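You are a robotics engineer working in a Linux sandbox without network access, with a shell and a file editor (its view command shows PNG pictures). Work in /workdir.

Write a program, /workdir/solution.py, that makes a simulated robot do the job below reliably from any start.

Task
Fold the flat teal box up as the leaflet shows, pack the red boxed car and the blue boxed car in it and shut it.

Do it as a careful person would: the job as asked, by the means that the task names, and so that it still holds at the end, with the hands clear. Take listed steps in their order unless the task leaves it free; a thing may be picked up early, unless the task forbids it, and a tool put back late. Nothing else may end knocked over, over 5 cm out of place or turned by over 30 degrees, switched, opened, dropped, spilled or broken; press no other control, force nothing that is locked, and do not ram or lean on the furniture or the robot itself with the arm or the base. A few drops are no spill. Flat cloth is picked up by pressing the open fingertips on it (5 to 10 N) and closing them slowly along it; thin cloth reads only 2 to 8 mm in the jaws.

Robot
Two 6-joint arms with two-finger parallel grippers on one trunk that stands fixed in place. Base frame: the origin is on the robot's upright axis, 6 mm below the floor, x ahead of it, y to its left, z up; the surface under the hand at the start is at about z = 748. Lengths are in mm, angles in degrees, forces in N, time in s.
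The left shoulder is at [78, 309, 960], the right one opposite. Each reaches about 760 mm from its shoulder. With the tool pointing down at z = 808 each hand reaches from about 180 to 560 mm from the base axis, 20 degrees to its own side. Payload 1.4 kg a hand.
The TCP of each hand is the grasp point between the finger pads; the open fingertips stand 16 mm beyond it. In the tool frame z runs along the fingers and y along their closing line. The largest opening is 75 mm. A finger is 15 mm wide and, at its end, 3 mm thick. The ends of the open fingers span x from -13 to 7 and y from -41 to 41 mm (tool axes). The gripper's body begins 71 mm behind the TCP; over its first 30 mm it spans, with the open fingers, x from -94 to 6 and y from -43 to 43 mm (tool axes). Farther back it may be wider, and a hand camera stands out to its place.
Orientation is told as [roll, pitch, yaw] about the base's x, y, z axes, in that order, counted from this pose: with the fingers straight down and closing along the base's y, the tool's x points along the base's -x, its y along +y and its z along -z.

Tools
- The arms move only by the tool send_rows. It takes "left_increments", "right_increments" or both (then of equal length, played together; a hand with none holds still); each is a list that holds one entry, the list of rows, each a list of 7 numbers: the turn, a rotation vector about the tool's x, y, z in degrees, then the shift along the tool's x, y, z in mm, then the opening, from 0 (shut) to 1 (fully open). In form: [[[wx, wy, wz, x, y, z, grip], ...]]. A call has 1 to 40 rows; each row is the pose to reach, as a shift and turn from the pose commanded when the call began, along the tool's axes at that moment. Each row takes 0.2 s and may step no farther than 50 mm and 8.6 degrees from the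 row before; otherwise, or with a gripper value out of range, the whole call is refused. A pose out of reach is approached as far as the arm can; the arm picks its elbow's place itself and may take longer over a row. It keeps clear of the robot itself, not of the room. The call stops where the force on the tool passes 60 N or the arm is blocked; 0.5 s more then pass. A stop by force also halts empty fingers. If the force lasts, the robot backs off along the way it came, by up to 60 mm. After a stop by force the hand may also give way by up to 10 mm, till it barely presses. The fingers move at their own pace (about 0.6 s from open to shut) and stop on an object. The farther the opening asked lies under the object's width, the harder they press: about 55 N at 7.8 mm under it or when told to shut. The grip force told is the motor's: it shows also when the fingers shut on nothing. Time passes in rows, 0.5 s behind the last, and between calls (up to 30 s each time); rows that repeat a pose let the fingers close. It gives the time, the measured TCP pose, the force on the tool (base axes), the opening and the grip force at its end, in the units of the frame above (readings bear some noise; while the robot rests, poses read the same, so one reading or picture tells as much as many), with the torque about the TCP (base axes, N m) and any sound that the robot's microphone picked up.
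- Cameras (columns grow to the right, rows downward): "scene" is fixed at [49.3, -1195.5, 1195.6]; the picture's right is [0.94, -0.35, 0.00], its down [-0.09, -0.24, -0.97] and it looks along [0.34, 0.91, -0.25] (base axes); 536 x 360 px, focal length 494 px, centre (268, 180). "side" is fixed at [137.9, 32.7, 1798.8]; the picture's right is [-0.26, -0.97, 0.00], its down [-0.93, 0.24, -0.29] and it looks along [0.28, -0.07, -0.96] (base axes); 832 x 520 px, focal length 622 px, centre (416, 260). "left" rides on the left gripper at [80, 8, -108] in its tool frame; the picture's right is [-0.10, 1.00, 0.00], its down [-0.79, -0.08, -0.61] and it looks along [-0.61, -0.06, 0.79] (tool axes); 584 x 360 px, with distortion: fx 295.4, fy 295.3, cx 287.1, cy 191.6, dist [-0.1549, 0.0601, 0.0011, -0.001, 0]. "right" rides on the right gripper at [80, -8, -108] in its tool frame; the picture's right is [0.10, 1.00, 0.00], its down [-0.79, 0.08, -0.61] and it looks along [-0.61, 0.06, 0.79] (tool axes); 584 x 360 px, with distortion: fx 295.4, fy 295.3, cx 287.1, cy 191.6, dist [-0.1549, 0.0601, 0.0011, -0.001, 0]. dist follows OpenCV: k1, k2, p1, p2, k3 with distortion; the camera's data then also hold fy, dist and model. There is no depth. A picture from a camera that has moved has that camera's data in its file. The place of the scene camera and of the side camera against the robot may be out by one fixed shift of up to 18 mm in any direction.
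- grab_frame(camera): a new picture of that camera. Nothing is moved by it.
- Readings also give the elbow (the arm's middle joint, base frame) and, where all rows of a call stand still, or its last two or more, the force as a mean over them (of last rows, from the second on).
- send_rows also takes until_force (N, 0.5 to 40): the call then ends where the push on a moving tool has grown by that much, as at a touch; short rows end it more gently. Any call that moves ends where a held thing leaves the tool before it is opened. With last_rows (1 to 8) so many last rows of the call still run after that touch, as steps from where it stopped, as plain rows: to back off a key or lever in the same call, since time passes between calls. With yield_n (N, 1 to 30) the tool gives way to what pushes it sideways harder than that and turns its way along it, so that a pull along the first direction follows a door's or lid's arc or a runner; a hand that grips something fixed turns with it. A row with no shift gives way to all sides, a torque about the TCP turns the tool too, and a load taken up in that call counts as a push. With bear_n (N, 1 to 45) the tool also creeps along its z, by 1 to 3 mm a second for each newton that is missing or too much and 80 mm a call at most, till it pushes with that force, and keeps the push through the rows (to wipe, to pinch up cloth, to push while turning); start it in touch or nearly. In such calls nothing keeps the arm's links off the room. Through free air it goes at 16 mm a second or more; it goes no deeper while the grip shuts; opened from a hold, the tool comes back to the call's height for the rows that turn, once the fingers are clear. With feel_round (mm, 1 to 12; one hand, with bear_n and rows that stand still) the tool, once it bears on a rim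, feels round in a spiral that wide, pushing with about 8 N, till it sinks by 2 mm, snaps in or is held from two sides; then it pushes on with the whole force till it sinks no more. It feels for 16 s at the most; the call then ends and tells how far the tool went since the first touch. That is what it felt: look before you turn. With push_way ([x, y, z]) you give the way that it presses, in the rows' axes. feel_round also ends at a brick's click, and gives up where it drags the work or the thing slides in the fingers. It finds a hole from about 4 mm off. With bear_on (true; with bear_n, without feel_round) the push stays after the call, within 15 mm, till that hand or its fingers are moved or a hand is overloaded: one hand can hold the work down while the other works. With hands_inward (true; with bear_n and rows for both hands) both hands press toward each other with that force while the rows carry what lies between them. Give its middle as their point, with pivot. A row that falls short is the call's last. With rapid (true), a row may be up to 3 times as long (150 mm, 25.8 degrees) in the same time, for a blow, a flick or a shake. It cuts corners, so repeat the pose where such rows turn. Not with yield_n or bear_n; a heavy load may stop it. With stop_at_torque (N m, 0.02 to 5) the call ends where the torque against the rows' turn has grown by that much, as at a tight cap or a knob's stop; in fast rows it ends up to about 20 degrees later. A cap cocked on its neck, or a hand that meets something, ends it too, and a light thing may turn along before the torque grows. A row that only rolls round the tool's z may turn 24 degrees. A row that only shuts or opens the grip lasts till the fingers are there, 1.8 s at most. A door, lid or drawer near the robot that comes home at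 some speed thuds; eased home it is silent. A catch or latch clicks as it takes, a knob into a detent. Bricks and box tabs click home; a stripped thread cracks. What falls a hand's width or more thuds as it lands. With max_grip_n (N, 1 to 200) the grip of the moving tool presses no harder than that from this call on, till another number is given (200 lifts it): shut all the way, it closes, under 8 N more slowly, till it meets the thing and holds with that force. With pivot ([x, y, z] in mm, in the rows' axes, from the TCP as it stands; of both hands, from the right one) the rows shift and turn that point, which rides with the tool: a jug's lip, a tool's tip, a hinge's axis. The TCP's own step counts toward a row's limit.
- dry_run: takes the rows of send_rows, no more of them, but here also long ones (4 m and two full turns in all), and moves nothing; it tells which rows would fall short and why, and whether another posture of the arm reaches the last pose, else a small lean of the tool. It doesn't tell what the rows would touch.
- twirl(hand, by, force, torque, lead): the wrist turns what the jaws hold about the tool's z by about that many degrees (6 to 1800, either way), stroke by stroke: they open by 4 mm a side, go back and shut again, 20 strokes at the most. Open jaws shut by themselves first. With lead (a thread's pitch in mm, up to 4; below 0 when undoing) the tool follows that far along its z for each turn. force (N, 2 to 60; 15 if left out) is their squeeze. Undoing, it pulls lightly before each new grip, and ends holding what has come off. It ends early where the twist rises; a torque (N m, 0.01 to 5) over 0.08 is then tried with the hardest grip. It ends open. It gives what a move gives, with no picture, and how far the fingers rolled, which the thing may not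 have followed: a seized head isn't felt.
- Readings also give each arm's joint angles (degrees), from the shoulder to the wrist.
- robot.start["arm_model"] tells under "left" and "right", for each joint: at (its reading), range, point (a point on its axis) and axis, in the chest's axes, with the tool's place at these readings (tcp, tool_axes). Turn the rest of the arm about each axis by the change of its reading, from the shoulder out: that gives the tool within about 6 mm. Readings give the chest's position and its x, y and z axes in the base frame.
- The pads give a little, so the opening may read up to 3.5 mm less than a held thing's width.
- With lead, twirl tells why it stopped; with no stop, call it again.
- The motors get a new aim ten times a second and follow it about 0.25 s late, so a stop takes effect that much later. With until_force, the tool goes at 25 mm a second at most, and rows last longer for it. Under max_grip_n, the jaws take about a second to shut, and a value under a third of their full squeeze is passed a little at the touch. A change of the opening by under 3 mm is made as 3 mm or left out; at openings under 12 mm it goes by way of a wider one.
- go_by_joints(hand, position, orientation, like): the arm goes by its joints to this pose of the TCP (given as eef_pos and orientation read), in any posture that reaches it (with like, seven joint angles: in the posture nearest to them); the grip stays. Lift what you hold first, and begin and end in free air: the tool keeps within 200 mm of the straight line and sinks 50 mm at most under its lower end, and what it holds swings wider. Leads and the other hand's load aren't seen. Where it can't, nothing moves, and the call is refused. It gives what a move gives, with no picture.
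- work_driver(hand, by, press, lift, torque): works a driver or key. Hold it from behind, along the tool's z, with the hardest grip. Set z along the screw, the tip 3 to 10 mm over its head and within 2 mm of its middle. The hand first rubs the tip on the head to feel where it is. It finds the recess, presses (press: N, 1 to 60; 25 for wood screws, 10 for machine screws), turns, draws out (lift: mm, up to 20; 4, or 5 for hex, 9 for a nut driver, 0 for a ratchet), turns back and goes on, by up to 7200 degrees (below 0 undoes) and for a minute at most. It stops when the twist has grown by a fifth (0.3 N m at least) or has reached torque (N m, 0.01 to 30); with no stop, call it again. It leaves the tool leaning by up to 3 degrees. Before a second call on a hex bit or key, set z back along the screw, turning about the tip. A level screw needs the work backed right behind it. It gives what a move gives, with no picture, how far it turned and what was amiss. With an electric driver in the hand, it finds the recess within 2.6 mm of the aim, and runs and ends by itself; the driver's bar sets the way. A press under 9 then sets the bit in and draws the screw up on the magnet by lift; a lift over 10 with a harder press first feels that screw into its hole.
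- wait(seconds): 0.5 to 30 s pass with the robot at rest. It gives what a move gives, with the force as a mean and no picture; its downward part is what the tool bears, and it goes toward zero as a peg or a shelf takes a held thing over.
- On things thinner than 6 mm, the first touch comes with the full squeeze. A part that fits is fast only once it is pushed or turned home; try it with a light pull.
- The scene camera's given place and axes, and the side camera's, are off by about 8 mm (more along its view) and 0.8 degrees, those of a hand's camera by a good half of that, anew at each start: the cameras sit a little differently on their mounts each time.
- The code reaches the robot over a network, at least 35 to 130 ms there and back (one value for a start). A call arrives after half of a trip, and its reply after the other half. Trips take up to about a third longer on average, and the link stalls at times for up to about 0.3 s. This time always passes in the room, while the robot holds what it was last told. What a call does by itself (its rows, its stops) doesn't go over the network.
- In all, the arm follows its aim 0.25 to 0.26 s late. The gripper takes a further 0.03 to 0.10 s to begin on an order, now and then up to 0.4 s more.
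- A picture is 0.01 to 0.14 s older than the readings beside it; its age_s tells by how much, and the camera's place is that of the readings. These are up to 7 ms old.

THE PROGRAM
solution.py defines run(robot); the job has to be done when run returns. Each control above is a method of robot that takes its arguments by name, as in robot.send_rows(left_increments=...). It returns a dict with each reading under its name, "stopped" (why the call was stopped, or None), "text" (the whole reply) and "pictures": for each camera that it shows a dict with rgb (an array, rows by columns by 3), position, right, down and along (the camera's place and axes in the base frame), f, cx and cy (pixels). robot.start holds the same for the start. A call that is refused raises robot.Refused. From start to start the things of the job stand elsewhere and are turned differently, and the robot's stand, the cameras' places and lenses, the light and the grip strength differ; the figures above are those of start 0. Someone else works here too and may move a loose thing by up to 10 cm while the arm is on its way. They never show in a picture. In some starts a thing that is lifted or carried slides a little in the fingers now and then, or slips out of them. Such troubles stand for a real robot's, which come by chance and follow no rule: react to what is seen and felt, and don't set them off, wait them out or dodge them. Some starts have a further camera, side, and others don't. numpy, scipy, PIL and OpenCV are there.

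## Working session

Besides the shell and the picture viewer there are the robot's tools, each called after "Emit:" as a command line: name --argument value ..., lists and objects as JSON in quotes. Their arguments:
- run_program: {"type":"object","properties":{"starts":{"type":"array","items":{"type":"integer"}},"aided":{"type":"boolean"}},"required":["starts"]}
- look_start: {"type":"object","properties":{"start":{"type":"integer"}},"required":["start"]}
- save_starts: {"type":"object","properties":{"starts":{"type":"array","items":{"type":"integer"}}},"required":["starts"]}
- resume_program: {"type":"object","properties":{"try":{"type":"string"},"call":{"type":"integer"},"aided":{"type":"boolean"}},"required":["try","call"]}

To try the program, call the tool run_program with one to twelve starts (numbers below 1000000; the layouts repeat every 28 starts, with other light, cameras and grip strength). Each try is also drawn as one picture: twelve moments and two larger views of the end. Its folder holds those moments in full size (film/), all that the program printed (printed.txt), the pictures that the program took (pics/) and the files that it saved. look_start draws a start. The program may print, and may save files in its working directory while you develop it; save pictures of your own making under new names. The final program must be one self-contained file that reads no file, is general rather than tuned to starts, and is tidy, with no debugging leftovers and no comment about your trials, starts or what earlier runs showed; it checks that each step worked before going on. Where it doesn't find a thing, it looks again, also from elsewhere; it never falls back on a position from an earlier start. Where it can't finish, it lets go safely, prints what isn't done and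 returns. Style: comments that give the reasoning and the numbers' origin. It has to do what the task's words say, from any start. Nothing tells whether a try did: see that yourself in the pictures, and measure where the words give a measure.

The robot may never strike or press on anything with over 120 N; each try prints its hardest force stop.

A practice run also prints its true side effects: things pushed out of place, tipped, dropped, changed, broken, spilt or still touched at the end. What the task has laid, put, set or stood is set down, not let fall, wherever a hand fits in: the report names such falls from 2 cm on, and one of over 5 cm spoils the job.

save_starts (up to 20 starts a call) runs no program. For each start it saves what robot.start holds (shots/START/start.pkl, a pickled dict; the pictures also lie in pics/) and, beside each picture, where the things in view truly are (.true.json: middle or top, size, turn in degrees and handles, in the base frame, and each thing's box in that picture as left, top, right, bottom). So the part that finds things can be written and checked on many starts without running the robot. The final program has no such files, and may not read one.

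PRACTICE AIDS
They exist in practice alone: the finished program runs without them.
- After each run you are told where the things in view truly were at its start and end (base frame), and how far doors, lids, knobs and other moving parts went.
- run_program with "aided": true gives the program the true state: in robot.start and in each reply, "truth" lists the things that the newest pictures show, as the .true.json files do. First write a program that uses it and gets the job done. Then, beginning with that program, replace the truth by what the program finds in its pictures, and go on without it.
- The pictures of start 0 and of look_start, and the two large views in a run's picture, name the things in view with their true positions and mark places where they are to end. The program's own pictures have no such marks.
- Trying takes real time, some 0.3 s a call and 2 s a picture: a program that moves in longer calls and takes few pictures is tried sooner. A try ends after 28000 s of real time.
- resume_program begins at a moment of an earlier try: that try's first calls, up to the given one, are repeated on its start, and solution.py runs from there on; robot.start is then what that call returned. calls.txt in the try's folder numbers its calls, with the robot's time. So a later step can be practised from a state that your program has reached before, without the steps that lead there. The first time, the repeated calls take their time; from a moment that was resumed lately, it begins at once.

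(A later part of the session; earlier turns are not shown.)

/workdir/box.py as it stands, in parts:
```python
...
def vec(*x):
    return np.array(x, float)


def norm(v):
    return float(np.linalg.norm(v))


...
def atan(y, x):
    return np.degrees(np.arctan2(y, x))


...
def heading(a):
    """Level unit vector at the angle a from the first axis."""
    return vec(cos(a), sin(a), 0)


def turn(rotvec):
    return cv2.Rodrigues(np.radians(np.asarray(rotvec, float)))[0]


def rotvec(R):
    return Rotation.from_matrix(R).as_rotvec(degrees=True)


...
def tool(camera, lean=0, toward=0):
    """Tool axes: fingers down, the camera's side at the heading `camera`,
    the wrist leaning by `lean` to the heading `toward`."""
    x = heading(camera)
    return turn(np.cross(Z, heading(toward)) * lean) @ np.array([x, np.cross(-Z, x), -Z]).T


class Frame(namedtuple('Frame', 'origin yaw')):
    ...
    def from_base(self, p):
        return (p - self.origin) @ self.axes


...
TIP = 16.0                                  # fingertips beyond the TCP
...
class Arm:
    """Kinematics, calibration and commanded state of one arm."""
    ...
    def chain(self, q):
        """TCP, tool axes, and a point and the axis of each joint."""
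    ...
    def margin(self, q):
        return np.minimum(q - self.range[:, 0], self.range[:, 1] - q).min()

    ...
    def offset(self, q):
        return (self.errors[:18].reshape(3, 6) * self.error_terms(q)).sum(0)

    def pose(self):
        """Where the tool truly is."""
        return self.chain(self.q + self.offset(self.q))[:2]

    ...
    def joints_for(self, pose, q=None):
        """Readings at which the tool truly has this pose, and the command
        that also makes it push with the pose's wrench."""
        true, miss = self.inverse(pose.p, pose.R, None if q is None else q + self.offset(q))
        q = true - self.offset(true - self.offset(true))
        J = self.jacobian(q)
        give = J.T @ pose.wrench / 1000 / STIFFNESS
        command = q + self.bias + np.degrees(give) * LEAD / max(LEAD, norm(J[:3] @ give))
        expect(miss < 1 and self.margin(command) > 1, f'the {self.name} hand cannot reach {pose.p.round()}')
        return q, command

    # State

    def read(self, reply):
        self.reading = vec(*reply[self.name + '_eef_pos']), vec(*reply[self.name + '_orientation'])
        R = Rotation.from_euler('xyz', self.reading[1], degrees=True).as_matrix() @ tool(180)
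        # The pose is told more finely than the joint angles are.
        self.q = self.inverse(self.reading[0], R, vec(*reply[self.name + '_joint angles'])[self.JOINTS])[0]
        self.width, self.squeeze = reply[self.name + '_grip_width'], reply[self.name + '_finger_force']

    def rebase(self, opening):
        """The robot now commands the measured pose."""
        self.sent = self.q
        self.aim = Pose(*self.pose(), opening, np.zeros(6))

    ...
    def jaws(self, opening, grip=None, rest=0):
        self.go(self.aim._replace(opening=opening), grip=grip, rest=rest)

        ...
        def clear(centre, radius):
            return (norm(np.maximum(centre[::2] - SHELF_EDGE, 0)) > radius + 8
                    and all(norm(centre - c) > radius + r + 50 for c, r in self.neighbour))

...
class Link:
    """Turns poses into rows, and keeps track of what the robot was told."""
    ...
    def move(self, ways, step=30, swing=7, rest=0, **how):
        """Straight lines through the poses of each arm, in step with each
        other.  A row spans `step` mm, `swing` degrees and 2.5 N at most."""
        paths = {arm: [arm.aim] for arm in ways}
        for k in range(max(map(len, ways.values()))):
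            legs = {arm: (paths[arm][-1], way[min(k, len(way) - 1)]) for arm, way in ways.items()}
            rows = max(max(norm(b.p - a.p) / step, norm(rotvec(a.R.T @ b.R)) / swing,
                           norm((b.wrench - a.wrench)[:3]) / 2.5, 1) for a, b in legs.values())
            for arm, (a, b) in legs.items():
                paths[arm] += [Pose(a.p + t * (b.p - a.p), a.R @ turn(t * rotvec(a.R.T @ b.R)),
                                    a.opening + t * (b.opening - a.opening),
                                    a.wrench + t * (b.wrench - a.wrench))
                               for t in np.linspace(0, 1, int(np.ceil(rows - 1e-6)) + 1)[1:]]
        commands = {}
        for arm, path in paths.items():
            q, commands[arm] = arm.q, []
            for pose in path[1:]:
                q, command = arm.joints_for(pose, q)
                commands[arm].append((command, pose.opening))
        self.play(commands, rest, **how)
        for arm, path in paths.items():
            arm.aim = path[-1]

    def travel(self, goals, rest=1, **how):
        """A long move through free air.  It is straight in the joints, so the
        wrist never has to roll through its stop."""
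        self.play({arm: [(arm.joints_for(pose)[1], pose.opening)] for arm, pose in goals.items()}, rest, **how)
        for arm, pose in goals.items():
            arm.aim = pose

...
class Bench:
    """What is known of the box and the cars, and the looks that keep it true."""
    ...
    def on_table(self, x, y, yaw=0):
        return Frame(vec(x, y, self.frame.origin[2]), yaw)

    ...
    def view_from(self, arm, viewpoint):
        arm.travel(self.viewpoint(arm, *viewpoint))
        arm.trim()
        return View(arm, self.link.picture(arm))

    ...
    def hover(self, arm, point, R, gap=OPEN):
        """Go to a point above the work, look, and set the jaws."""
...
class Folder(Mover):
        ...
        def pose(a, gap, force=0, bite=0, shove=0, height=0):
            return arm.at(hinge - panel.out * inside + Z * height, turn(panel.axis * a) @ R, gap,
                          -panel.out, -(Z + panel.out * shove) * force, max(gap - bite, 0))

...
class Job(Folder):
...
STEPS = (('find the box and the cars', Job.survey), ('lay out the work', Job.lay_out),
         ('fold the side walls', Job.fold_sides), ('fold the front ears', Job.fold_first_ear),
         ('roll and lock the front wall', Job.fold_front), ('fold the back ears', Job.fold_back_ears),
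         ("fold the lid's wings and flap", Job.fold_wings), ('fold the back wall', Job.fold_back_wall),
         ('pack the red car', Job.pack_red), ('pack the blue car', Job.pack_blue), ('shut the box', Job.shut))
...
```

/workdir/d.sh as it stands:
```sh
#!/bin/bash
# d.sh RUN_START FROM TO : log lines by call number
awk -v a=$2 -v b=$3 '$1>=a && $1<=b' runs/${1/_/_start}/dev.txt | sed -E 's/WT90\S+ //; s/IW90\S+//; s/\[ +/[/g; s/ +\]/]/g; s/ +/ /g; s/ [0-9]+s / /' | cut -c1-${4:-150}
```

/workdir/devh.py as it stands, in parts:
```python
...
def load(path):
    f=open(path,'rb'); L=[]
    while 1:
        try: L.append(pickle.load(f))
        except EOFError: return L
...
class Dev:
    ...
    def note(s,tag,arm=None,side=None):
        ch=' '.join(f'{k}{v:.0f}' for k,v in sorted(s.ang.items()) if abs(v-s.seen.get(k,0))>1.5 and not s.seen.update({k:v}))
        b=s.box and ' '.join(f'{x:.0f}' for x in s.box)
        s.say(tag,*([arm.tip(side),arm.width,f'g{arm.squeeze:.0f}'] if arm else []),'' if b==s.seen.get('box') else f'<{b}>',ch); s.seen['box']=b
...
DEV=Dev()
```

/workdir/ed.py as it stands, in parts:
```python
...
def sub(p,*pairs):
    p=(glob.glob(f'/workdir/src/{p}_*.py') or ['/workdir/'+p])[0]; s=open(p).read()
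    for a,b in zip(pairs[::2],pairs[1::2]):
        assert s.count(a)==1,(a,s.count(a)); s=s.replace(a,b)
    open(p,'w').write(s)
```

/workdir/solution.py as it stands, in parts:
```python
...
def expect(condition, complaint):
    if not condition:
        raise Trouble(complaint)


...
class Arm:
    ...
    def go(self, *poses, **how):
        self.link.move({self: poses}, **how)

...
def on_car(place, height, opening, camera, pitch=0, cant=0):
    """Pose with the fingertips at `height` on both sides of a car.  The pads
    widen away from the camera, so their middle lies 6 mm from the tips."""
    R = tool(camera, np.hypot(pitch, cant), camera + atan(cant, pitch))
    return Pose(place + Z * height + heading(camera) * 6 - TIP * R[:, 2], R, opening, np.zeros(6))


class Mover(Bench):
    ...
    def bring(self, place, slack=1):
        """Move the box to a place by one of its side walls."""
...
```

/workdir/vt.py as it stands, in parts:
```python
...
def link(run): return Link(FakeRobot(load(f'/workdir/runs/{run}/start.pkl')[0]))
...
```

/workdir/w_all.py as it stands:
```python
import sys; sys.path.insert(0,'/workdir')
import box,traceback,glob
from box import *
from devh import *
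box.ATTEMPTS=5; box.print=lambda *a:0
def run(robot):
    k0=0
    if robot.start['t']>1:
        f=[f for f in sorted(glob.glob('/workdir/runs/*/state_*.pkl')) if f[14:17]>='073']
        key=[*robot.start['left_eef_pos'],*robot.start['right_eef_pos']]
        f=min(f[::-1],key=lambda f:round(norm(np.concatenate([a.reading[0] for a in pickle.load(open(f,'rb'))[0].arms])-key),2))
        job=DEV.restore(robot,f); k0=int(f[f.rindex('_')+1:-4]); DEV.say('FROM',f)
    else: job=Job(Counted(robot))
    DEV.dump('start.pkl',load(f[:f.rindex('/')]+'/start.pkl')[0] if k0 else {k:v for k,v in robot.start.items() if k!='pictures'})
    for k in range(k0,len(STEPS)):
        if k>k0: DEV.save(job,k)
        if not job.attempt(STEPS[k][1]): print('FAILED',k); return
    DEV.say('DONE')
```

View /workdir/runs/109_start213/film.png

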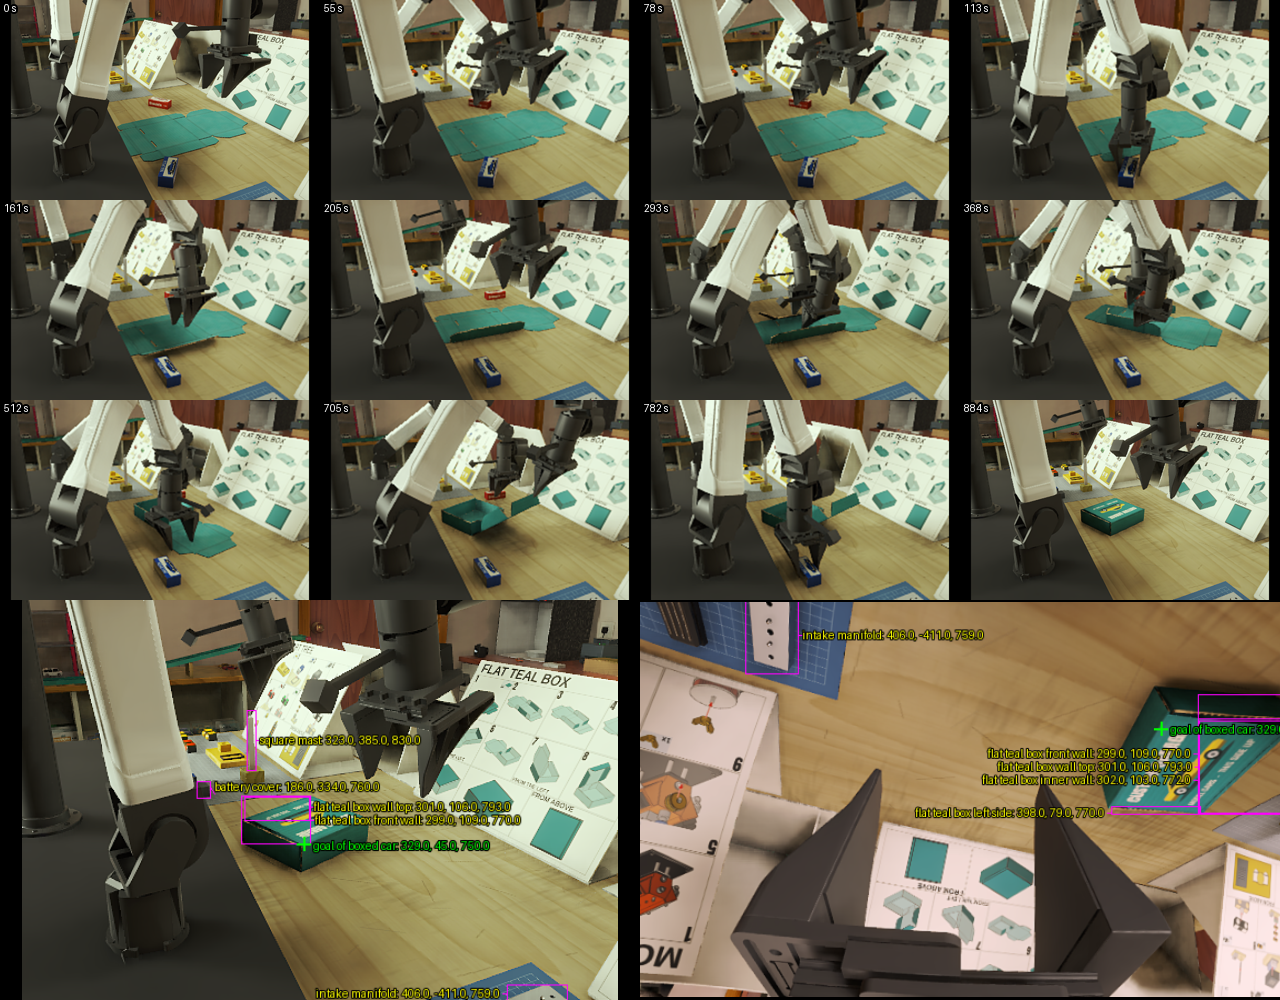

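```bash
cd /workdir && cat dry2.py; cat devh.py; cat ed.py; cat build.py
```

```text
"""offline run of the job on perfect arms: reach, shelf, table, hand-hand, hand-box and hand-room clearance"""
import sys,os,pickle,traceback; sys.path.insert(0,'/workdir'); os.makedirs('/tmp/dry',exist_ok=True); os.chdir('/tmp/dry')
import geo,lay,box
from box import *
from devh import *
from scipy.spatial import cKDTree
DEV.dry=True; DEV.car=lambda *a:0; DEV.peek=lambda *a:0; rep={}; MIN={}; rows=[0,0,0]
def boxgap(job,P):
    sh=Shape(job.angles); Q=job.frame.from_base(P); best=(99,'')
    for (n,p),R,t in zip(PANELS.items(),sh.R,sh.t):
        if 'slot' in n or 'tab' in n or (p.corners@R.T+t)[:,2].max()<8: continue
        best=min(best,((((Q-t)@R)@p.normals.T-p.limits).max(1).min(),n))
    return best
def thinggap(P):
    best=(99,'')
    for t in OTHERS:
        if 'size' not in t or 'centre' not in t: continue
        d=abs(Frame(vec(*t['centre']),t['yaw']).from_base(P))-vec(*t['size'])/2; best=min(best,((np.linalg.norm(np.maximum(d,0),axis=1)+np.minimum(d.max(1),0)).min(),t['name']))
    return best
def play(l,commands,rest=0,grip=None,loaded=False):
    st=[f for f in traceback.extract_stack() if f.filename.endswith('box.py')]; ln=' '.join(f'{f.name}:{f.lineno}' for f in st if f.name not in('go','move','travel','jaws')); trav=any(f.name=='travel' for f in st)
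    N=len(next(iter(commands.values()))); rows[0]+=N+rest; rows[1]+=1
    for k in range(N):
        for a,c in commands.items(): a.sent=c[k][0]; a.q=TRUE.get(c[k][0].tobytes(),c[k][0]); a.width=max(c[k][1],HELD.get(a,0))
        if k%2 and k<N-1: continue
        C={a:geo.arm(a.name,a.q,a.width) for a in l.arms}; S={a:np.concatenate(geo.arm(a.name,a.sent,a.width)) for a in l.arms}; M={a:np.concatenate(C[a]) for a in C}
        hh=min(cKDTree(M[l.arms[0]]).query(M[l.arms[1]])[0].min(),cKDTree(S[l.arms[0]]).query(S[l.arms[1]])[0].min()+5); z=JOB.frame.origin[2]
        for a in commands:
            d=min(geo.slab(X[a]+[0,0,dz]) for X in(M,S) for dz in((731-z,751-z) if ALL else (0,))); tb=C[a][1][:,2].min()-z; m=a.margin(a.sent)
            rm=(geo.room(M[a],z),'') if ALL and not any(w in ln for w in('lay_out','pack')) else thinggap(M[a]); bx=boxgap(JOB,M[a] if trav else C[a][1]) if 'carry:' not in ln else (99,'')
            V_={'joint':m-4,'shelf':d-10,'hands':hh-25,'table':tb-10,'room '+rm[1]:rm[0]-8,'box '+bx[1]:bx[0]-8}; bad=min(V_.values())
            for n,v in V_.items():
                if v<MIN.get(n,(99,))[0] and 'park' not in ln: MIN[n]=(round(v),ln.split()[-1]+a.name[0])
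            if bad<rep.get((ln,a.name),(0,))[0]: rep[ln,a.name]=(bad,f'{ln} {a.name[0]} {k}/{N} tip{JOB.frame.from_base(a.pose()[0]+16*a.pose()[1][:,2]).round()} '+(f'q{a.sent.round()} ' if m<4 else '')+' '.join(f'{n}{v:.0f}' for n,v in V_.items() if v<0))
TRUE={}; HELD={}; jf=Arm.joints_for
def joints_for(s,pose,q=None): q,c=jf(s,pose,q); TRUE[c.tobytes()]=q; return q,c
Arm.joints_for=joints_for; Link.play=play; Arm.trim=lambda s:0; Link.wait=lambda s,t:0; Link.picture=lambda s,a:rows.__setitem__(2,rows[2]+1); box.expect=lambda c,m:0; box.View=lambda *a:0
def look(s,arm,*a,**k): arm.frame=s.frame; s.unsure={}; rows[2]+=1
Bench.look=look; box.find_car=lambda views,colour,*a:JOB.cars[colour]._replace(score=1)
cc=Mover.carry_car
def carry_car(s,arm,*a): HELD[arm]=36; cc(s,arm,*a); HELD.clear()
Mover.carry_car=carry_car
class R: pass
def go(s,stages):
    global JOB,OTHERS
    R.start=pickle.load(open(f'/workdir/shots/{s}/start.pkl','rb')); JOB=j=Job(R); j.frame,cars,OTHERS=lay.things(s); rep.clear(); j.frame=Frame(j.frame.origin-Z*1.5,j.frame.yaw)
    j.cars={c:Car(j.on_table(*t['centre'][:2]).origin,t['yaw'],86,1) for c,t in zip(('red','blue'),cars)}; j.park(*j.arms)
    try:
        for name,f in stages: f(j)
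    except Trouble as e: print(s,'TROUBLE',e,[f'{f.name}:{f.lineno}' for f in traceback.extract_tb(e.__traceback__)][1:4])
    for v in rep.values(): print(s,v[1])
if __name__=='__main__':
    ALL=len(sys.argv)<2
    if ALL: go(6,STEPS[1:]); print('rows,calls,pictures',rows,'time',rows[0]*.2+rows[1]*.6)
    elif sys.argv[1]=='full':
        for s in map(int,sys.argv[2:]): go(s,STEPS[1:])
    else:
        for s in (range(28) if sys.argv[1]=='all' else map(int,sys.argv[1:])): go(s,STEPS[1:2])
"""development hooks: logging, truth, checkpoints"""
import pickle, numpy as np
from lib0 import SHORT
np.set_printoptions(precision=1,suppress=True,linewidth=170)
LONG={v:k for k,v in {'LS':'left wall','RS':'right wall','LFE':'left front ear','RFE':'right front ear','LBE':'left back ear','RBE':'right back ear','FW':'front wall','WT':'wall top','IW':'inner wall','BW':'back wall','LID':'lid','LW':'left wing','RW':'right wing','FL':'flap'}.items()}
def load(path):
    f=open(path,'rb'); L=[]
    while 1:
        try: L.append(pickle.load(f))
        except EOFError: return L
class Counted:
    def __init__(s,r): s._r=r; s.start=r.start; s.Refused=r.Refused; DEV.take(r.start)
    def __getattr__(s,k):
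        f=getattr(s._r,k)
        def g(**a):
            DEV.n+=1; r=f(**a); DEV.take(r); return r
        return g
class Dev:
    n=0; t=0; tips=[]; ang={}; seen={}; box=None; cars=[]; truth=[]; verbose=True; dry=False
    def take(s,r):
        s.t=r.get('t',s.t); s.truth=r.get('truth',[]); cars=[]
        for t in s.truth:
            n=t['name']
            if n=='flat teal box': s.box=[*t['centre'],(t['yaw']+270)%360-180,t['tilt']]
            elif n[14:] in SHORT: s.ang[SHORT[n[14:]]]=t['now']
            elif n=='boxed car': cars.append(t)
        s.cars=cars
    def dump(s,name,x):
        if not s.dry:
            with open(name,'ab') as f: pickle.dump(x,f)
    def say(s,*a):
        if not s.dry:
            with open('dev.txt','a') as f: print(f'{s.n} {s.t:.0f}s',*a,file=f)
    def log(s,link,todo):
        r=link.reply; note=[l for l in r['text'].split('\n') if not l.startswith(('stops so far','t:','left_','right_','left joints','right joints','chest','truth'))]
        if note: s.say('NOTE',note)
        s.dump('log.pkl',dict(n=s.n,t=r['t'],**{a.name:dict(frm=a.sent,path=np.array([q for q,_ in todo.get(a,[])[:40]]),q=a.q,w=a.width,bias=a.bias,F=r[a.name+'_ft_force'],tip=a.tip()) for a in link.arms}))
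    def note(s,tag,arm=None,side=None):
        ch=' '.join(f'{k}{v:.0f}' for k,v in sorted(s.ang.items()) if abs(v-s.seen.get(k,0))>1.5 and not s.seen.update({k:v}))
        b=s.box and ' '.join(f'{x:.0f}' for x in s.box)
        s.say(tag,*([arm.tip(side),arm.width,f'g{arm.squeeze:.0f}'] if arm else []),'' if b==s.seen.get('box') else f'<{b}>',ch); s.seen['box']=b
    off=None
    def rel(s,frame):
        "frame error against the truth, in the box's axes, less the calibration's own shift"
        from box import Frame,vec,wrap
        if not s.box or s.off is None: return ''
        t=Frame(s.off.to_base(vec(*s.box[:3])),s.box[3]+s.off.yaw); return np.r_[t.from_base(frame.origin),wrap(frame.yaw-t.yaw)]
    def anchor(s,job):
        from box import Frame,vec,turn,Z
        if not s.box: return
        y=job.frame.yaw-s.box[3]; s.off=Frame(job.frame.origin-turn(Z*y)@vec(*s.box[:3]),y); s.say('anchor',job.frame.origin-s.box[:3],round(y,1))
        for c in job.cars: s.car(job,[],c)
    def keep(s,job,view,**k):
        a=view.arm; s.dump('looks.pkl',dict(n=s.n,h=a.name,c=view.lens,q=view.q,arms=[(b.q,b.width,b.errors) for b in job.arms],frame=tuple(job.frame),angles=dict(job.angles),unsure=dict(job.unsure),ang=dict(s.ang),box=s.box,cars=s.cars,**k))
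    def look(s,job,view,fit,tag):
        s.keep(job,view,tag=tag,fit=(fit.angles,fit.axes,fit.origin))
        if tag=='survey': return
        d=np.sqrt(np.diag(fit.covariance))[6:]
        s.say(tag,view.arm.name[0],f'{fit.share:.2f}/{fit.found}',s.rel(fit.frame),*[f"{LONG[k]}{'?' if k in job.unsure else ''}{a:.0f}/{s.ang.get(LONG[k],0):.0f}~{e:.1f}" for (k,a),e in zip(fit.angles.items(),d) if k in LONG and (k in job.unsure or s.ang and abs(a-s.ang.get(LONG[k],0))>4)])
    def tips_seen(s,job,arm,side,tag=''):
        "both fingertips in the box frame as the camera tells them, against the readings"
        from box import View,UNCALIBRATED,vec,turn
        if s.dry: return
        v=View(arm,job.link.picture(arm)); ang={k:s.ang.get(n,0) for k,n in LONG.items()}
        f=v.fit(arm.frame,ang,UNCALIBRATED,reaches=(16,12,8,5,2.5,2.5)); p,R=arm.pose()
        s.keep(job,v,tag='tips')
        s.note(f"{tag} {f.share:.2f}/{f.found} seen {(p+arm.fingertip(R,arm.width,arm.frame.axes@side)-f.origin)@f.axes} {(p+arm.fingertip(R,arm.width,-arm.frame.axes@side)-f.origin)@f.axes} read {arm.tip(-side)} F{job.link.reply[arm.name+'_ft_force']} g{job.link.reply[arm.name+'_finger_force']}",arm,side)
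    def trouble(s,e):
        import traceback
        s.note('TROUBLE '+str(e)+' '+' '.join(f'{f.name}:{f.lineno}' for f in traceback.extract_tb(e.__traceback__)[1:] if f.name not in ('expect','go','move','play')))
    def views(s,job):
        from box import vec,tool
        for arm,vp in ((job.left,(325,60,75,-10,75,260)),(job.left,(325,60,115,10,115,240)),(job.right,(325,-60,156,10,156,240))):
            try: arm.travel(job.viewpoint(arm,*vp)); s.peek(job,arm); job.park(arm)
            except Exception as e: s.say('view',e)
    def peek(s,job,arm):
        from box import View
        if not s.dry: s.keep(job,View(arm,job.link.picture(arm)),tag='peek')
    def car(s,job,views,colour):
        from box import wrap,vec
        c=job.cars[colour]; e=''
        if views: s.keep(job,views[-1],tag='car',colour=colour,car=tuple(c))
        if s.cars and s.off is not None:
            t=min(s.cars,key=lambda t:np.linalg.norm(t['centre']-c.place)); e=np.r_[(c.place-s.off.to_base(t['centre']))[:2],wrap(c.yaw-t['yaw']-s.off.yaw,180)]
        s.say('car',colour,c.place,f'{c.yaw:.0f} score {c.score:.2f} err',e)
    def save(s,job,name):
        if s.dry: return
        l=job.link; r,rep=l.robot,l.reply; l.robot=l.reply=None
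        pickle.dump((job,s.n,s.ang,s.off),open(f'state_{name}.pkl','wb')); l.robot,l.reply=r,rep; s.say('SAVED',name)
    def restore(s,robot,path):
        job,s.n,ang,s.off=pickle.load(open(path,'rb')); s.ang.update(ang); job.link.robot=Counted(robot); job.link.reply=robot.start; job.link.__dict__.setdefault("clicks",0); return job
DEV=Dev()
import glob
def sub(p,*pairs):
    p=(glob.glob(f'/workdir/src/{p}_*.py') or ['/workdir/'+p])[0]; s=open(p).read()
    for a,b in zip(pairs[::2],pairs[1::2]):
        assert s.count(a)==1,(a,s.count(a)); s=s.replace(a,b)
    open(p,'w').write(s)
import glob,sys
src=''.join(open(f).read() for f in sorted(glob.glob('/workdir/src/*.py'))).rstrip()+'\n'
open('/workdir/box.py','w').write(src.replace('import re\n','import re; from devh import DEV\n',1))
open('/workdir/final.py','w').write(''.join(l for l in src.splitlines(True) if not l.rstrip().endswith('#dev')))
```

```bash
cd /workdir && cat > dry3.py <<'EOF'
"""reach of every stage with the box off its place"""
import sys,os,pickle,traceback,glob,collections; sys.path.insert(0,'/workdir'); os.makedirs('/tmp/dry',exist_ok=True); os.chdir('/tmp/dry')
import box
from box import *
from devh import *
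DEV.dry=True; DEV.car=lambda *a:0; DEV.peek=lambda *a:0
BAD=collections.defaultdict(list); TRUE={}; jf=Arm.joints_for
def play(l,commands,rest=0,grip=None):
    for a,c in commands.items(): a.sent=c[-1][0]; a.q=TRUE.get(c[-1][0].tobytes(),c[-1][0]); a.width=c[-1][1]
def joints_for(s,pose,q=None):
    q,c=jf(s,pose,q); TRUE[c.tobytes()]=q
    m=s.margin(c); miss=norm(s.chain(q+s.offset(q))[0]-pose.p)
    if m<LIM or miss>1:
        st=[f for f in traceback.extract_stack() if f.filename.endswith('box.py')]
        if not any(f.name=='can_reach' for f in st):
            ln=' '.join(f'{f.name}:{f.lineno}' for f in st if f.name not in('go','move','travel','jaws','<genexpr>'))+' '+s.name[0]
            j=np.minimum(c-s.range[:,0],s.range[:,1]-c).argmin()
            NOW[ln]=min(NOW.get(ln,(99,)),(round(m-miss,1),int(j),tuple(c.round().tolist()),tuple(OFF.round().tolist()),tuple(s.frame.from_base(pose.p).round().tolist())))
    return q,c
Arm.joints_for=joints_for; Link.play=play; Arm.trim=lambda s:0; Link.wait=lambda s,t:0; Link.picture=lambda s,a:0; box.expect=lambda c,m:0; box.View=lambda *a:0
Arm.feel_shut=lambda s,w,f:s.jaws(35); Job.check_shut=lambda s:(s.view_from(s.left,(*s.frame.origin[:2],115,10,115,300)),s.hover(s.right,vec(-25,-35,105),tool(270,18,270)))
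def look(s,arm,*a,**k):
    if s.place: s.frame=s.on_table(*(vec(*s.place)+OFF))
    arm.frame=s.frame; s.unsure={}
Bench.look=look; box.find_car=lambda views,colour,*a:JOB.cars[colour]._replace(score=1)
ia=Bench.is_at; Bench.is_at=lambda s,p,slack=1:ia(s,p,max(slack,SL+.01))
SL=float(sys.argv[1]); LIM=float(sys.argv[2]); rng=np.random.default_rng(0); N=int(sys.argv[3])
for k in map(int,sys.argv[4:]) if sys.argv[4:] else range(2,11):
    F=sorted(glob.glob(f'/workdir/runs/108_*/state_{k}.pkl')+glob.glob(f'/workdir/runs/087_*/state_{k}.pkl'))
    BAD.clear()
    for i in range(N):
        JOB=pickle.load(open(F[i%len(F)],'rb'))[0]; NOW={}
        for a in JOB.arms: a.squeeze=0
        JOB.link.clicks=2
        OFF=np.r_[heading(rng.uniform(0,360))[:2]*16,rng.choice([-5,5])]*SL
        look(JOB,JOB.left); look(JOB,JOB.right)
        STEPS[k][1](JOB)
        for ln,v in NOW.items(): BAD[ln].append(v)
    print('==',k,STEPS[k][0])
    for ln,v in BAD.items(): print(' ',ln,len(v),'fail',sum(x[0]<1 for x in v),min(v))
EOF
time python dry3.py 1 3 24; python - <<'EOF'
import pickle
s=pickle.load(open('/workdir/shots/0/start.pkl','rb')); print(s['arm_model']['right']['range'])
EOF
```

```text
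== 2 fold the side walls
== 3 fold the front ears
== 4 roll and lock the front wall
  fold_front:1869 lock_tabs:1681 r 2 fail 0 (np.float64(2.8), 3, (23.0, 62.0, 48.0, 85.0, 62.0, 42.0), (16.0, -0.0, 5.0), (29.0, -58.0, 118.0))
== 5 fold the back ears
  fold_back_ears:1874 fold_ear:1548 hover:1060 r 7 fail 7 (np.float64(-13.5), 3, (26.0, 87.0, -1.0, 93.0, 66.0, 65.0), (15.0, -4.0, 5.0), (100.0, 108.0, 91.0))
  fold_back_ears:1874 fold_ear:1548 hover:1064 r 7 fail 7 (np.float64(-14.7), 2, (27.0, 90.0, -3.0, 91.0, 68.0, 72.0), (16.0, 3.0, 5.0), (100.0, 108.0, 91.0))
  fold_back_ears:1874 fold_ear:1555 r 7 fail 7 (np.float64(-11.7), 3, (26.0, 88.0, 1.0, 92.0, 69.0, 74.0), (15.0, 4.0, 5.0), (100.0, 107.0, 81.0))
  fold_back_ears:1874 fold_ear:1557 r 6 fail 6 (np.float64(-63.1), 2, (30.0, 121.0, -61.0, 114.0, 66.0, 85.0), (14.0, -7.0, 5.0), (57.0, 39.0, 36.0))
  fold_back_ears:1874 fold_ear:1561 r 6 fail 6 (np.float64(-63.1), 2, (30.0, 121.0, -61.0, 115.0, 67.0, 85.0), (14.0, -7.0, 5.0), (58.0, 38.0, 36.0))
== 6 fold the lid's wings and flap
  fold_wings:1883 crease:1428 straddle:1496 r 3 fail 1 (np.float64(-1.3), 3, (27.0, 67.0, 57.0, 89.0, 83.0, -79.0), (15.0, -4.0, 5.0), (190.0, -52.0, 31.0))
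== 7 fold the back wall
  fold_back_wall:1889 raise_back_wall:1725 r 1 fail 0 (np.float64(1.6), 3, (9.0, 49.0, 52.0, 86.0, 73.0, -21.0), (16.0, -4.0, 5.0), (274.0, -20.0, 175.0))
== 8 pack the red car
== 9 pack the blue car
== 10 shut the box
  shut:1802 lower_lid:1757 hover:1060 r 7 fail 3 (np.float64(-4.7), 3, (7.0, 48.0, 48.0, 93.0, 74.0, -21.0), (11.0, 11.0, 5.0), (284.0, -30.0, 185.0))
  shut:1802 lower_lid:1757 hover:1064 r 7 fail 3 (np.float64(-4.7), 3, (7.0, 48.0, 48.0, 93.0, 74.0, -21.0), (11.0, 11.0, 5.0), (284.0, -30.0, 185.0))
  shut:1802 lower_lid:1759 stand_lid_up:1740 r 5 fail 2 (np.float64(-3.6), 3, (6.0, 50.0, 48.0, 92.0, 72.0, -22.0), (11.0, 11.0, 5.0), (282.0, -26.0, 173.0))
  shut:1802 lower_lid:1759 stand_lid_up:1741 r 2 fail 1 (np.float64(0.5), 3, (7.0, 66.0, 46.0, 87.0, 51.0, -26.0), (11.0, 11.0, 5.0), (229.0, 0.0, 81.0))
  shut:1809 r 1 fail 1 (np.float64(0.3), 3, (21.0, 47.0, 51.0, 88.0, 68.0, -6.0), (11.0, 11.0, 5.0), (155.0, 0.0, 185.0))
[[-148.0, 173.0], [-88.0, 118.0], [0.0, 0.0], [2.0, 175.0], [-88.0, 88.0], [2.0, 178.0], [-118.0, 118.0]]
real	0m51.931s
user	0m51.792s
sys	0m0.144s
```

```bash
cd /workdir && grep -n "#dev" src/b_arm.py | cut -c1-170; python - <<'EOF'
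from ed import sub
sub('b', '''        return q, command

    # State
''','''        return q, command

    def within_reach(self, pose):
        """The pose, leaning toward the shoulder about the fingertips if the arm is too short for it."""
        axis = np.cross(Z, heading(atan(*(self.points[0] - pose.p)[1::-1])))
        for lean in range(0, 17, 2):
            R = turn(axis * lean) @ pose.R
            leaning = pose._replace(p=pose.p + TIP * (pose.R - R)[:, 2], R=R)
            with suppress(Trouble):
                if all(self.margin(q) > 3 and q[2] > 12 for q in self.joints_for(leaning)):
                    return leaning
        return pose

    # State
''','''        paths = {arm: [arm.aim] for arm in ways}
''','''        ways = {arm: [arm.within_reach(pose) for pose in way] for arm, way in ways.items()}
        paths = {arm: [arm.aim] for arm in ways}
''','''        self.play({arm: [(arm.joints_for(pose)[1], pose.opening)] for arm, pose in goals.items()}, rest, **how)
''','''        goals = {arm: arm.within_reach(pose) for arm, pose in goals.items()}
        self.play({arm: [(arm.joints_for(pose)[1], pose.opening)] for arm, pose in goals.items()}, rest, **how)
''')
sub('dry3.py',"box.expect=lambda c,m:0; ","box.expect=lambda c,m:ex(c,m) if INW else 0; ","if not any(f.name=='can_reach' for f in st):","if not any(f.name in('can_reach','within_reach') for f in st):",
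"Arm.joints_for=joints_for;",'''ex=box.expect; INW=False; wr=Arm.within_reach; LEAN={}
def within(s,pose):
    global INW
    INW=True; r=wr(s,pose); INW=False; a=norm(rotvec(r.R@pose.R.T))
    if a>1:
        ln=' '.join(f'{f.name}:{f.lineno}' for f in traceback.extract_stack() if f.filename.endswith('box.py') and f.name not in('go','move','travel','jaws','<genexpr>')); LEAN.setdefault(ln,[]).append(round(a))
    return r
Arm.within_reach=within
Arm.joints_for=joints_for;''',"    for ln,v in BAD.items()","    for ln,v in LEAN.items(): print('  lean',ln,len(v),max(v))\n    LEAN.clear()\n    for ln,v in BAD.items()")
EOF
python build.py; (python dry3.py 0 2 6 > /tmp/o0 & python dry3.py 1 2 24 > /tmp/o1; wait; cat /tmp/o0 /tmp/o1); python dry3.py 1.8 2 24
```

```text
200:            DEV.say('nip', round(order, 2), width, self.squeeze)  #dev
217:            DEV.note(f'shove {force:.1f} lag {lag:.1f} {point}', self, side)  #dev
315:            DEV.log(self, todo)  #dev
== 2 fold the side walls
== 3 fold the front ears
== 4 roll and lock the front wall
== 5 fold the back ears
== 6 fold the lid's wings and flap
  lean fold_wings:1896 crease:1441 straddle:1506 6 2
  lean fold_wings:1896 crease:1441 straddle:1509 4 2
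== 7 fold the back wall
== 8 pack the red car
== 9 pack the blue car
== 10 shut the box
== 2 fold the side walls
== 3 fold the front ears
== 4 roll and lock the front wall
== 5 fold the back ears
  lean fold_back_ears:1887 fold_ear:1561 hover:1073 7 4
  lean fold_back_ears:1887 fold_ear:1561 hover:1077 14 4
  lean fold_back_ears:1887 fold_ear:1568 13 4
== 6 fold the lid's wings and flap
  lean fold_wings:1896 crease:1441 straddle:1499 7 4
  lean fold_wings:1896 crease:1441 straddle:1509 63 6
  lean fold_wings:1896 crease:1441 straddle:1506 42 6
== 7 fold the back wall
  lean fold_back_wall:1902 raise_back_wall:1738 1 2
== 8 pack the red car
== 9 pack the blue car
== 10 shut the box
  lean shut:1815 lower_lid:1770 hover:1073 7 6
  lean shut:1815 lower_lid:1770 hover:1077 14 6
  lean shut:1815 lower_lid:1772 stand_lid_up:1753 7 4
  lean shut:1822 1 2
== 2 fold the side walls
  lean fold_sides:1865 raise_side_wall:1459 crease:1441 straddle:1506 2 2
  lean fold_sides:1865 raise_side_wall:1459 crease:1441 straddle:1509 2 2
== 3 fold the front ears
== 4 roll and lock the front wall
  lean fold_front:1882 lock_tabs:1690 5 4
  lean fold_front:1881 roll_inner_wall:1652 1 2
  fold_front:1882 lock_tabs:1694 r 8 fail 8 (np.float64(-8.3), 3, (24.0, 74.0, 25.0, 96.0, 63.0, 37.0), (29.0, 3.0, 9.0), (29.0, -58.0, 118.0))
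== 5 fold the back ears
  lean fold_back_ears:1887 fold_ear:1561 hover:1073 9 12
  lean fold_back_ears:1887 fold_ear:1561 hover:1077 18 12
  lean fold_back_ears:1887 fold_ear:1568 18 12
  lean fold_back_ears:1887 fold_ear:1570 24 8
  lean fold_back_ears:1886 fold_ear:1570 1 2
  lean fold_back_ears:1886 fold_ear:1561 hover:1077 4 14
  lean fold_back_ears:1886 fold_ear:1568 4 14
  fold_back_ears:1886 fold_ear:1561 hover:1077 r 4 fail 3 (np.float64(-5.9), 5, (39.0, 3.0, 148.0, 11.0, 76.0, 124.0), (-25.0, 15.0, -9.0), (109.0, -92.0, 91.0))
  fold_back_ears:1886 fold_ear:1568 r 4 fail 3 (np.float64(-5.9), 5, (39.0, 5.0, 149.0, 7.0, 76.0, 124.0), (-25.0, 15.0, -9.0), (109.0, -92.0, 81.0))
  fold_back_ears:1886 fold_ear:1570 r 2 fail 1 (np.float64(-3.1), 5, (37.0, 18.0, 147.0, -6.0, 75.0, 121.0), (-25.0, 15.0, -9.0), (109.0, -78.0, 36.0))
== 6 fold the lid's wings and flap
  lean fold_wings:1896 crease:1441 straddle:1499 19 8
  lean fold_wings:1896 crease:1441 straddle:1509 99 8
  lean fold_wings:1896 crease:1441 straddle:1506 56 8
  lean fold_wings:1896 crease:1441 straddle:1490 1 2
  lean fold_wings:1896 crease:1441 straddle:1493 2 2
== 7 fold the back wall
  lean fold_back_wall:1902 raise_back_wall:1728 hover:1073 5 4
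  lean fold_back_wall:1902 raise_back_wall:1728 hover:1077 10 4
  lean fold_back_wall:1902 raise_back_wall:1731 13 8
  lean fold_back_wall:1902 raise_back_wall:1735 13 8
  lean fold_back_wall:1902 raise_back_wall:1738 28 8
== 8 pack the red car
== 9 pack the blue car
  lean pack_blue:1916 1 2
== 10 shut the box
  lean shut:1815 lower_lid:1770 hover:1073 13 10
  lean shut:1815 lower_lid:1770 hover:1077 26 10
  lean shut:1815 lower_lid:1771 2 12
  lean shut:1815 lower_lid:1772 stand_lid_up:1753 20 10
  lean shut:1815 lower_lid:1772 stand_lid_up:1754 8 6
  lean shut:1822 7 6
  shut:1815 lower_lid:1771 l 5 fail 5 (np.float64(-2.4), 5, (19.0, 32.0, 147.0, -15.0, 55.0, 120.0), (13.0, -26.0, 9.0), (-85.0, 5.0, 36.0))
  shut:1815 lower_lid:1781 l 4 fail 3 (np.float64(-0.6), 5, (17.0, 30.0, 149.0, -14.0, 55.0, 119.0), (13.0, -26.0, 9.0), (-96.0, 5.0, 40.0))
```

```bash
cd /workdir && grep -n "def set_car_down" -A 12 src/h_move.py && grep -n "def attempt" -A 18 src/j_lid.py && ./d.sh 108_0 1 700 | grep -B3 -A3 "does not get down" | head -40
```

```text
208:    def set_car_down(self, arm, colour, place, camera, pitch=0):
209-        # Aiming low makes up for the arm's friction, so the car stands before it is let go.
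210-        arm.go(on_car(place, 4, arm.aim.opening, camera, pitch), step=7, rest=2)
211-        DEV.note(f'set {colour} {arm.pose()[0] - arm.aim.p}', arm)  #dev
212-        expect(arm.pose()[0][2] < arm.aim.p[2] + 13, f'the {colour} car does not get down')
213-        opening = arm.width + 12
214-        arm.go(on_car(place, 7, arm.aim.opening, camera, pitch), on_car(place, 7, opening, camera, pitch))
215-        self.carrier = None
216-        arm.go(on_car(place, 75, opening, camera, pitch), step=15)
217-        self.cars[colour] = self.cars[colour]._replace(place=place, yaw=camera, score=1)
218-
219-    def put_aside(self, colour):
220-        """Move a car to its waiting place, unless the blank still lies there."""
217:    def attempt(self, step):
218-        """Do a step.  After any trouble let go, see how things stand, and take it up again."""
219-        for count in range(ATTEMPTS):
220-            try:
221-                if count and self.cars:
222-                    self.find_box()
223-                    if self.place:
224-                        self.bring(self.place, 1.8)
225-                step(self)
226-                return True
227-            except Trouble as trouble:
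228-                print(trouble)
229-                DEV.trouble(trouble)  #dev
230-                self.let_go()
231-        return False
232-
233-
234-ATTEMPTS = 8
235-STEPS = (('find the box and the cars', Job.survey), ('lay out the work', Job.lay_out),
44 nip 34.82 35.2 3.5
44 gripped red [92. 0. 0.] [378.5 180.5 755.7] 35.2 g4 <366 -64 747 28 0> 
47 set red [2.1 -2.4 15.1] [488.2 212.5 766.9] 35.2 g4 
47 TROUBLE the red car does not get down lay_out:1834 put_aside:1322 set_car_down:1299 
58 let go 
60 look l 1.00/241 [-0.6 0.2 -0.1 0.]
63 car red [491.5 211.5 747.8] 0 score 0.89 err [0.2 1.4 -0.1]
--
390 gripped red [180. 0. -0.] [-104.3 211.6 7.9] 35.2 g5 <341 36 747 -65 0> WT81
392 over 70 [-8.1 124.4 65.9] 35.0 g4 
394 set red [-0.5 -0.8 14.3] [-3.4 29.2 21.] 35.0 g5 
394 TROUBLE the red car does not get down pack_red:1896 pack:1348 set_car_down:1299 
405 let go 
407 look l 0.98/215 [-0.8 2.3 0.1 -0.] BW?37/36~1.1 FL?67/66~1.6 LBE?92/91~1.2 LW?90/92~1.7 RBE?90/90~1.6 RW?90/90~0.9
410 car red [360. 38.5 747.8] 115 score 0.84 err [2.3 -1.6 0.9]
```

```bash
cd /workdir && python - <<'EOF'
from ed import sub
sub('h','''        arm.go(on_car(place, 4, arm.aim.opening, camera, pitch), step=7, rest=2)
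        DEV.note(f'set {colour} {arm.pose()[0] - arm.aim.p}', arm)  #dev
        expect(arm.pose()[0][2] < arm.aim.p[2] + 13, f'the {colour} car does not get down')
''','''        for low in (4, -6):
            arm.go(on_car(place, low, arm.aim.opening, camera, pitch), step=7, rest=2)
            DEV.note(f'set {colour} {arm.pose()[0] - arm.aim.p}', arm)  #dev
            height = arm.pose()[0][2] - arm.aim.p[2] + low
            expect(height < 25, f'the {colour} car does not get down')
            if height < 14:
                break
''')
sub('j',"self.bring(self.place, 1.8)","self.bring(self.place, 1.8 if count < 3 else 1)")
sub('b',"self.margin(q) > 3 and q[2] > 12","self.margin(q) > 2 and q[2] > 12")
EOF
python build.py && cp w_all.py solution.py && python dry3.py 1 1.2 24 5 6 9 10
```

```text
== 5 fold the back ears
  lean fold_back_ears:1891 fold_ear:1565 hover:1073 3 4
  lean fold_back_ears:1891 fold_ear:1565 hover:1077 6 4
  lean fold_back_ears:1891 fold_ear:1572 2 4
== 6 fold the lid's wings and flap
  lean fold_wings:1900 crease:1445 straddle:1510 48 6
  lean fold_wings:1900 crease:1445 straddle:1513 57 6
  lean fold_wings:1900 crease:1445 straddle:1503 6 4
== 9 pack the blue car
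== 10 shut the box
  lean shut:1819 lower_lid:1774 hover:1073 5 6
  lean shut:1819 lower_lid:1774 hover:1077 10 6
  lean shut:1819 lower_lid:1776 stand_lid_up:1757 10 4
  lean shut:1826 1 2
```

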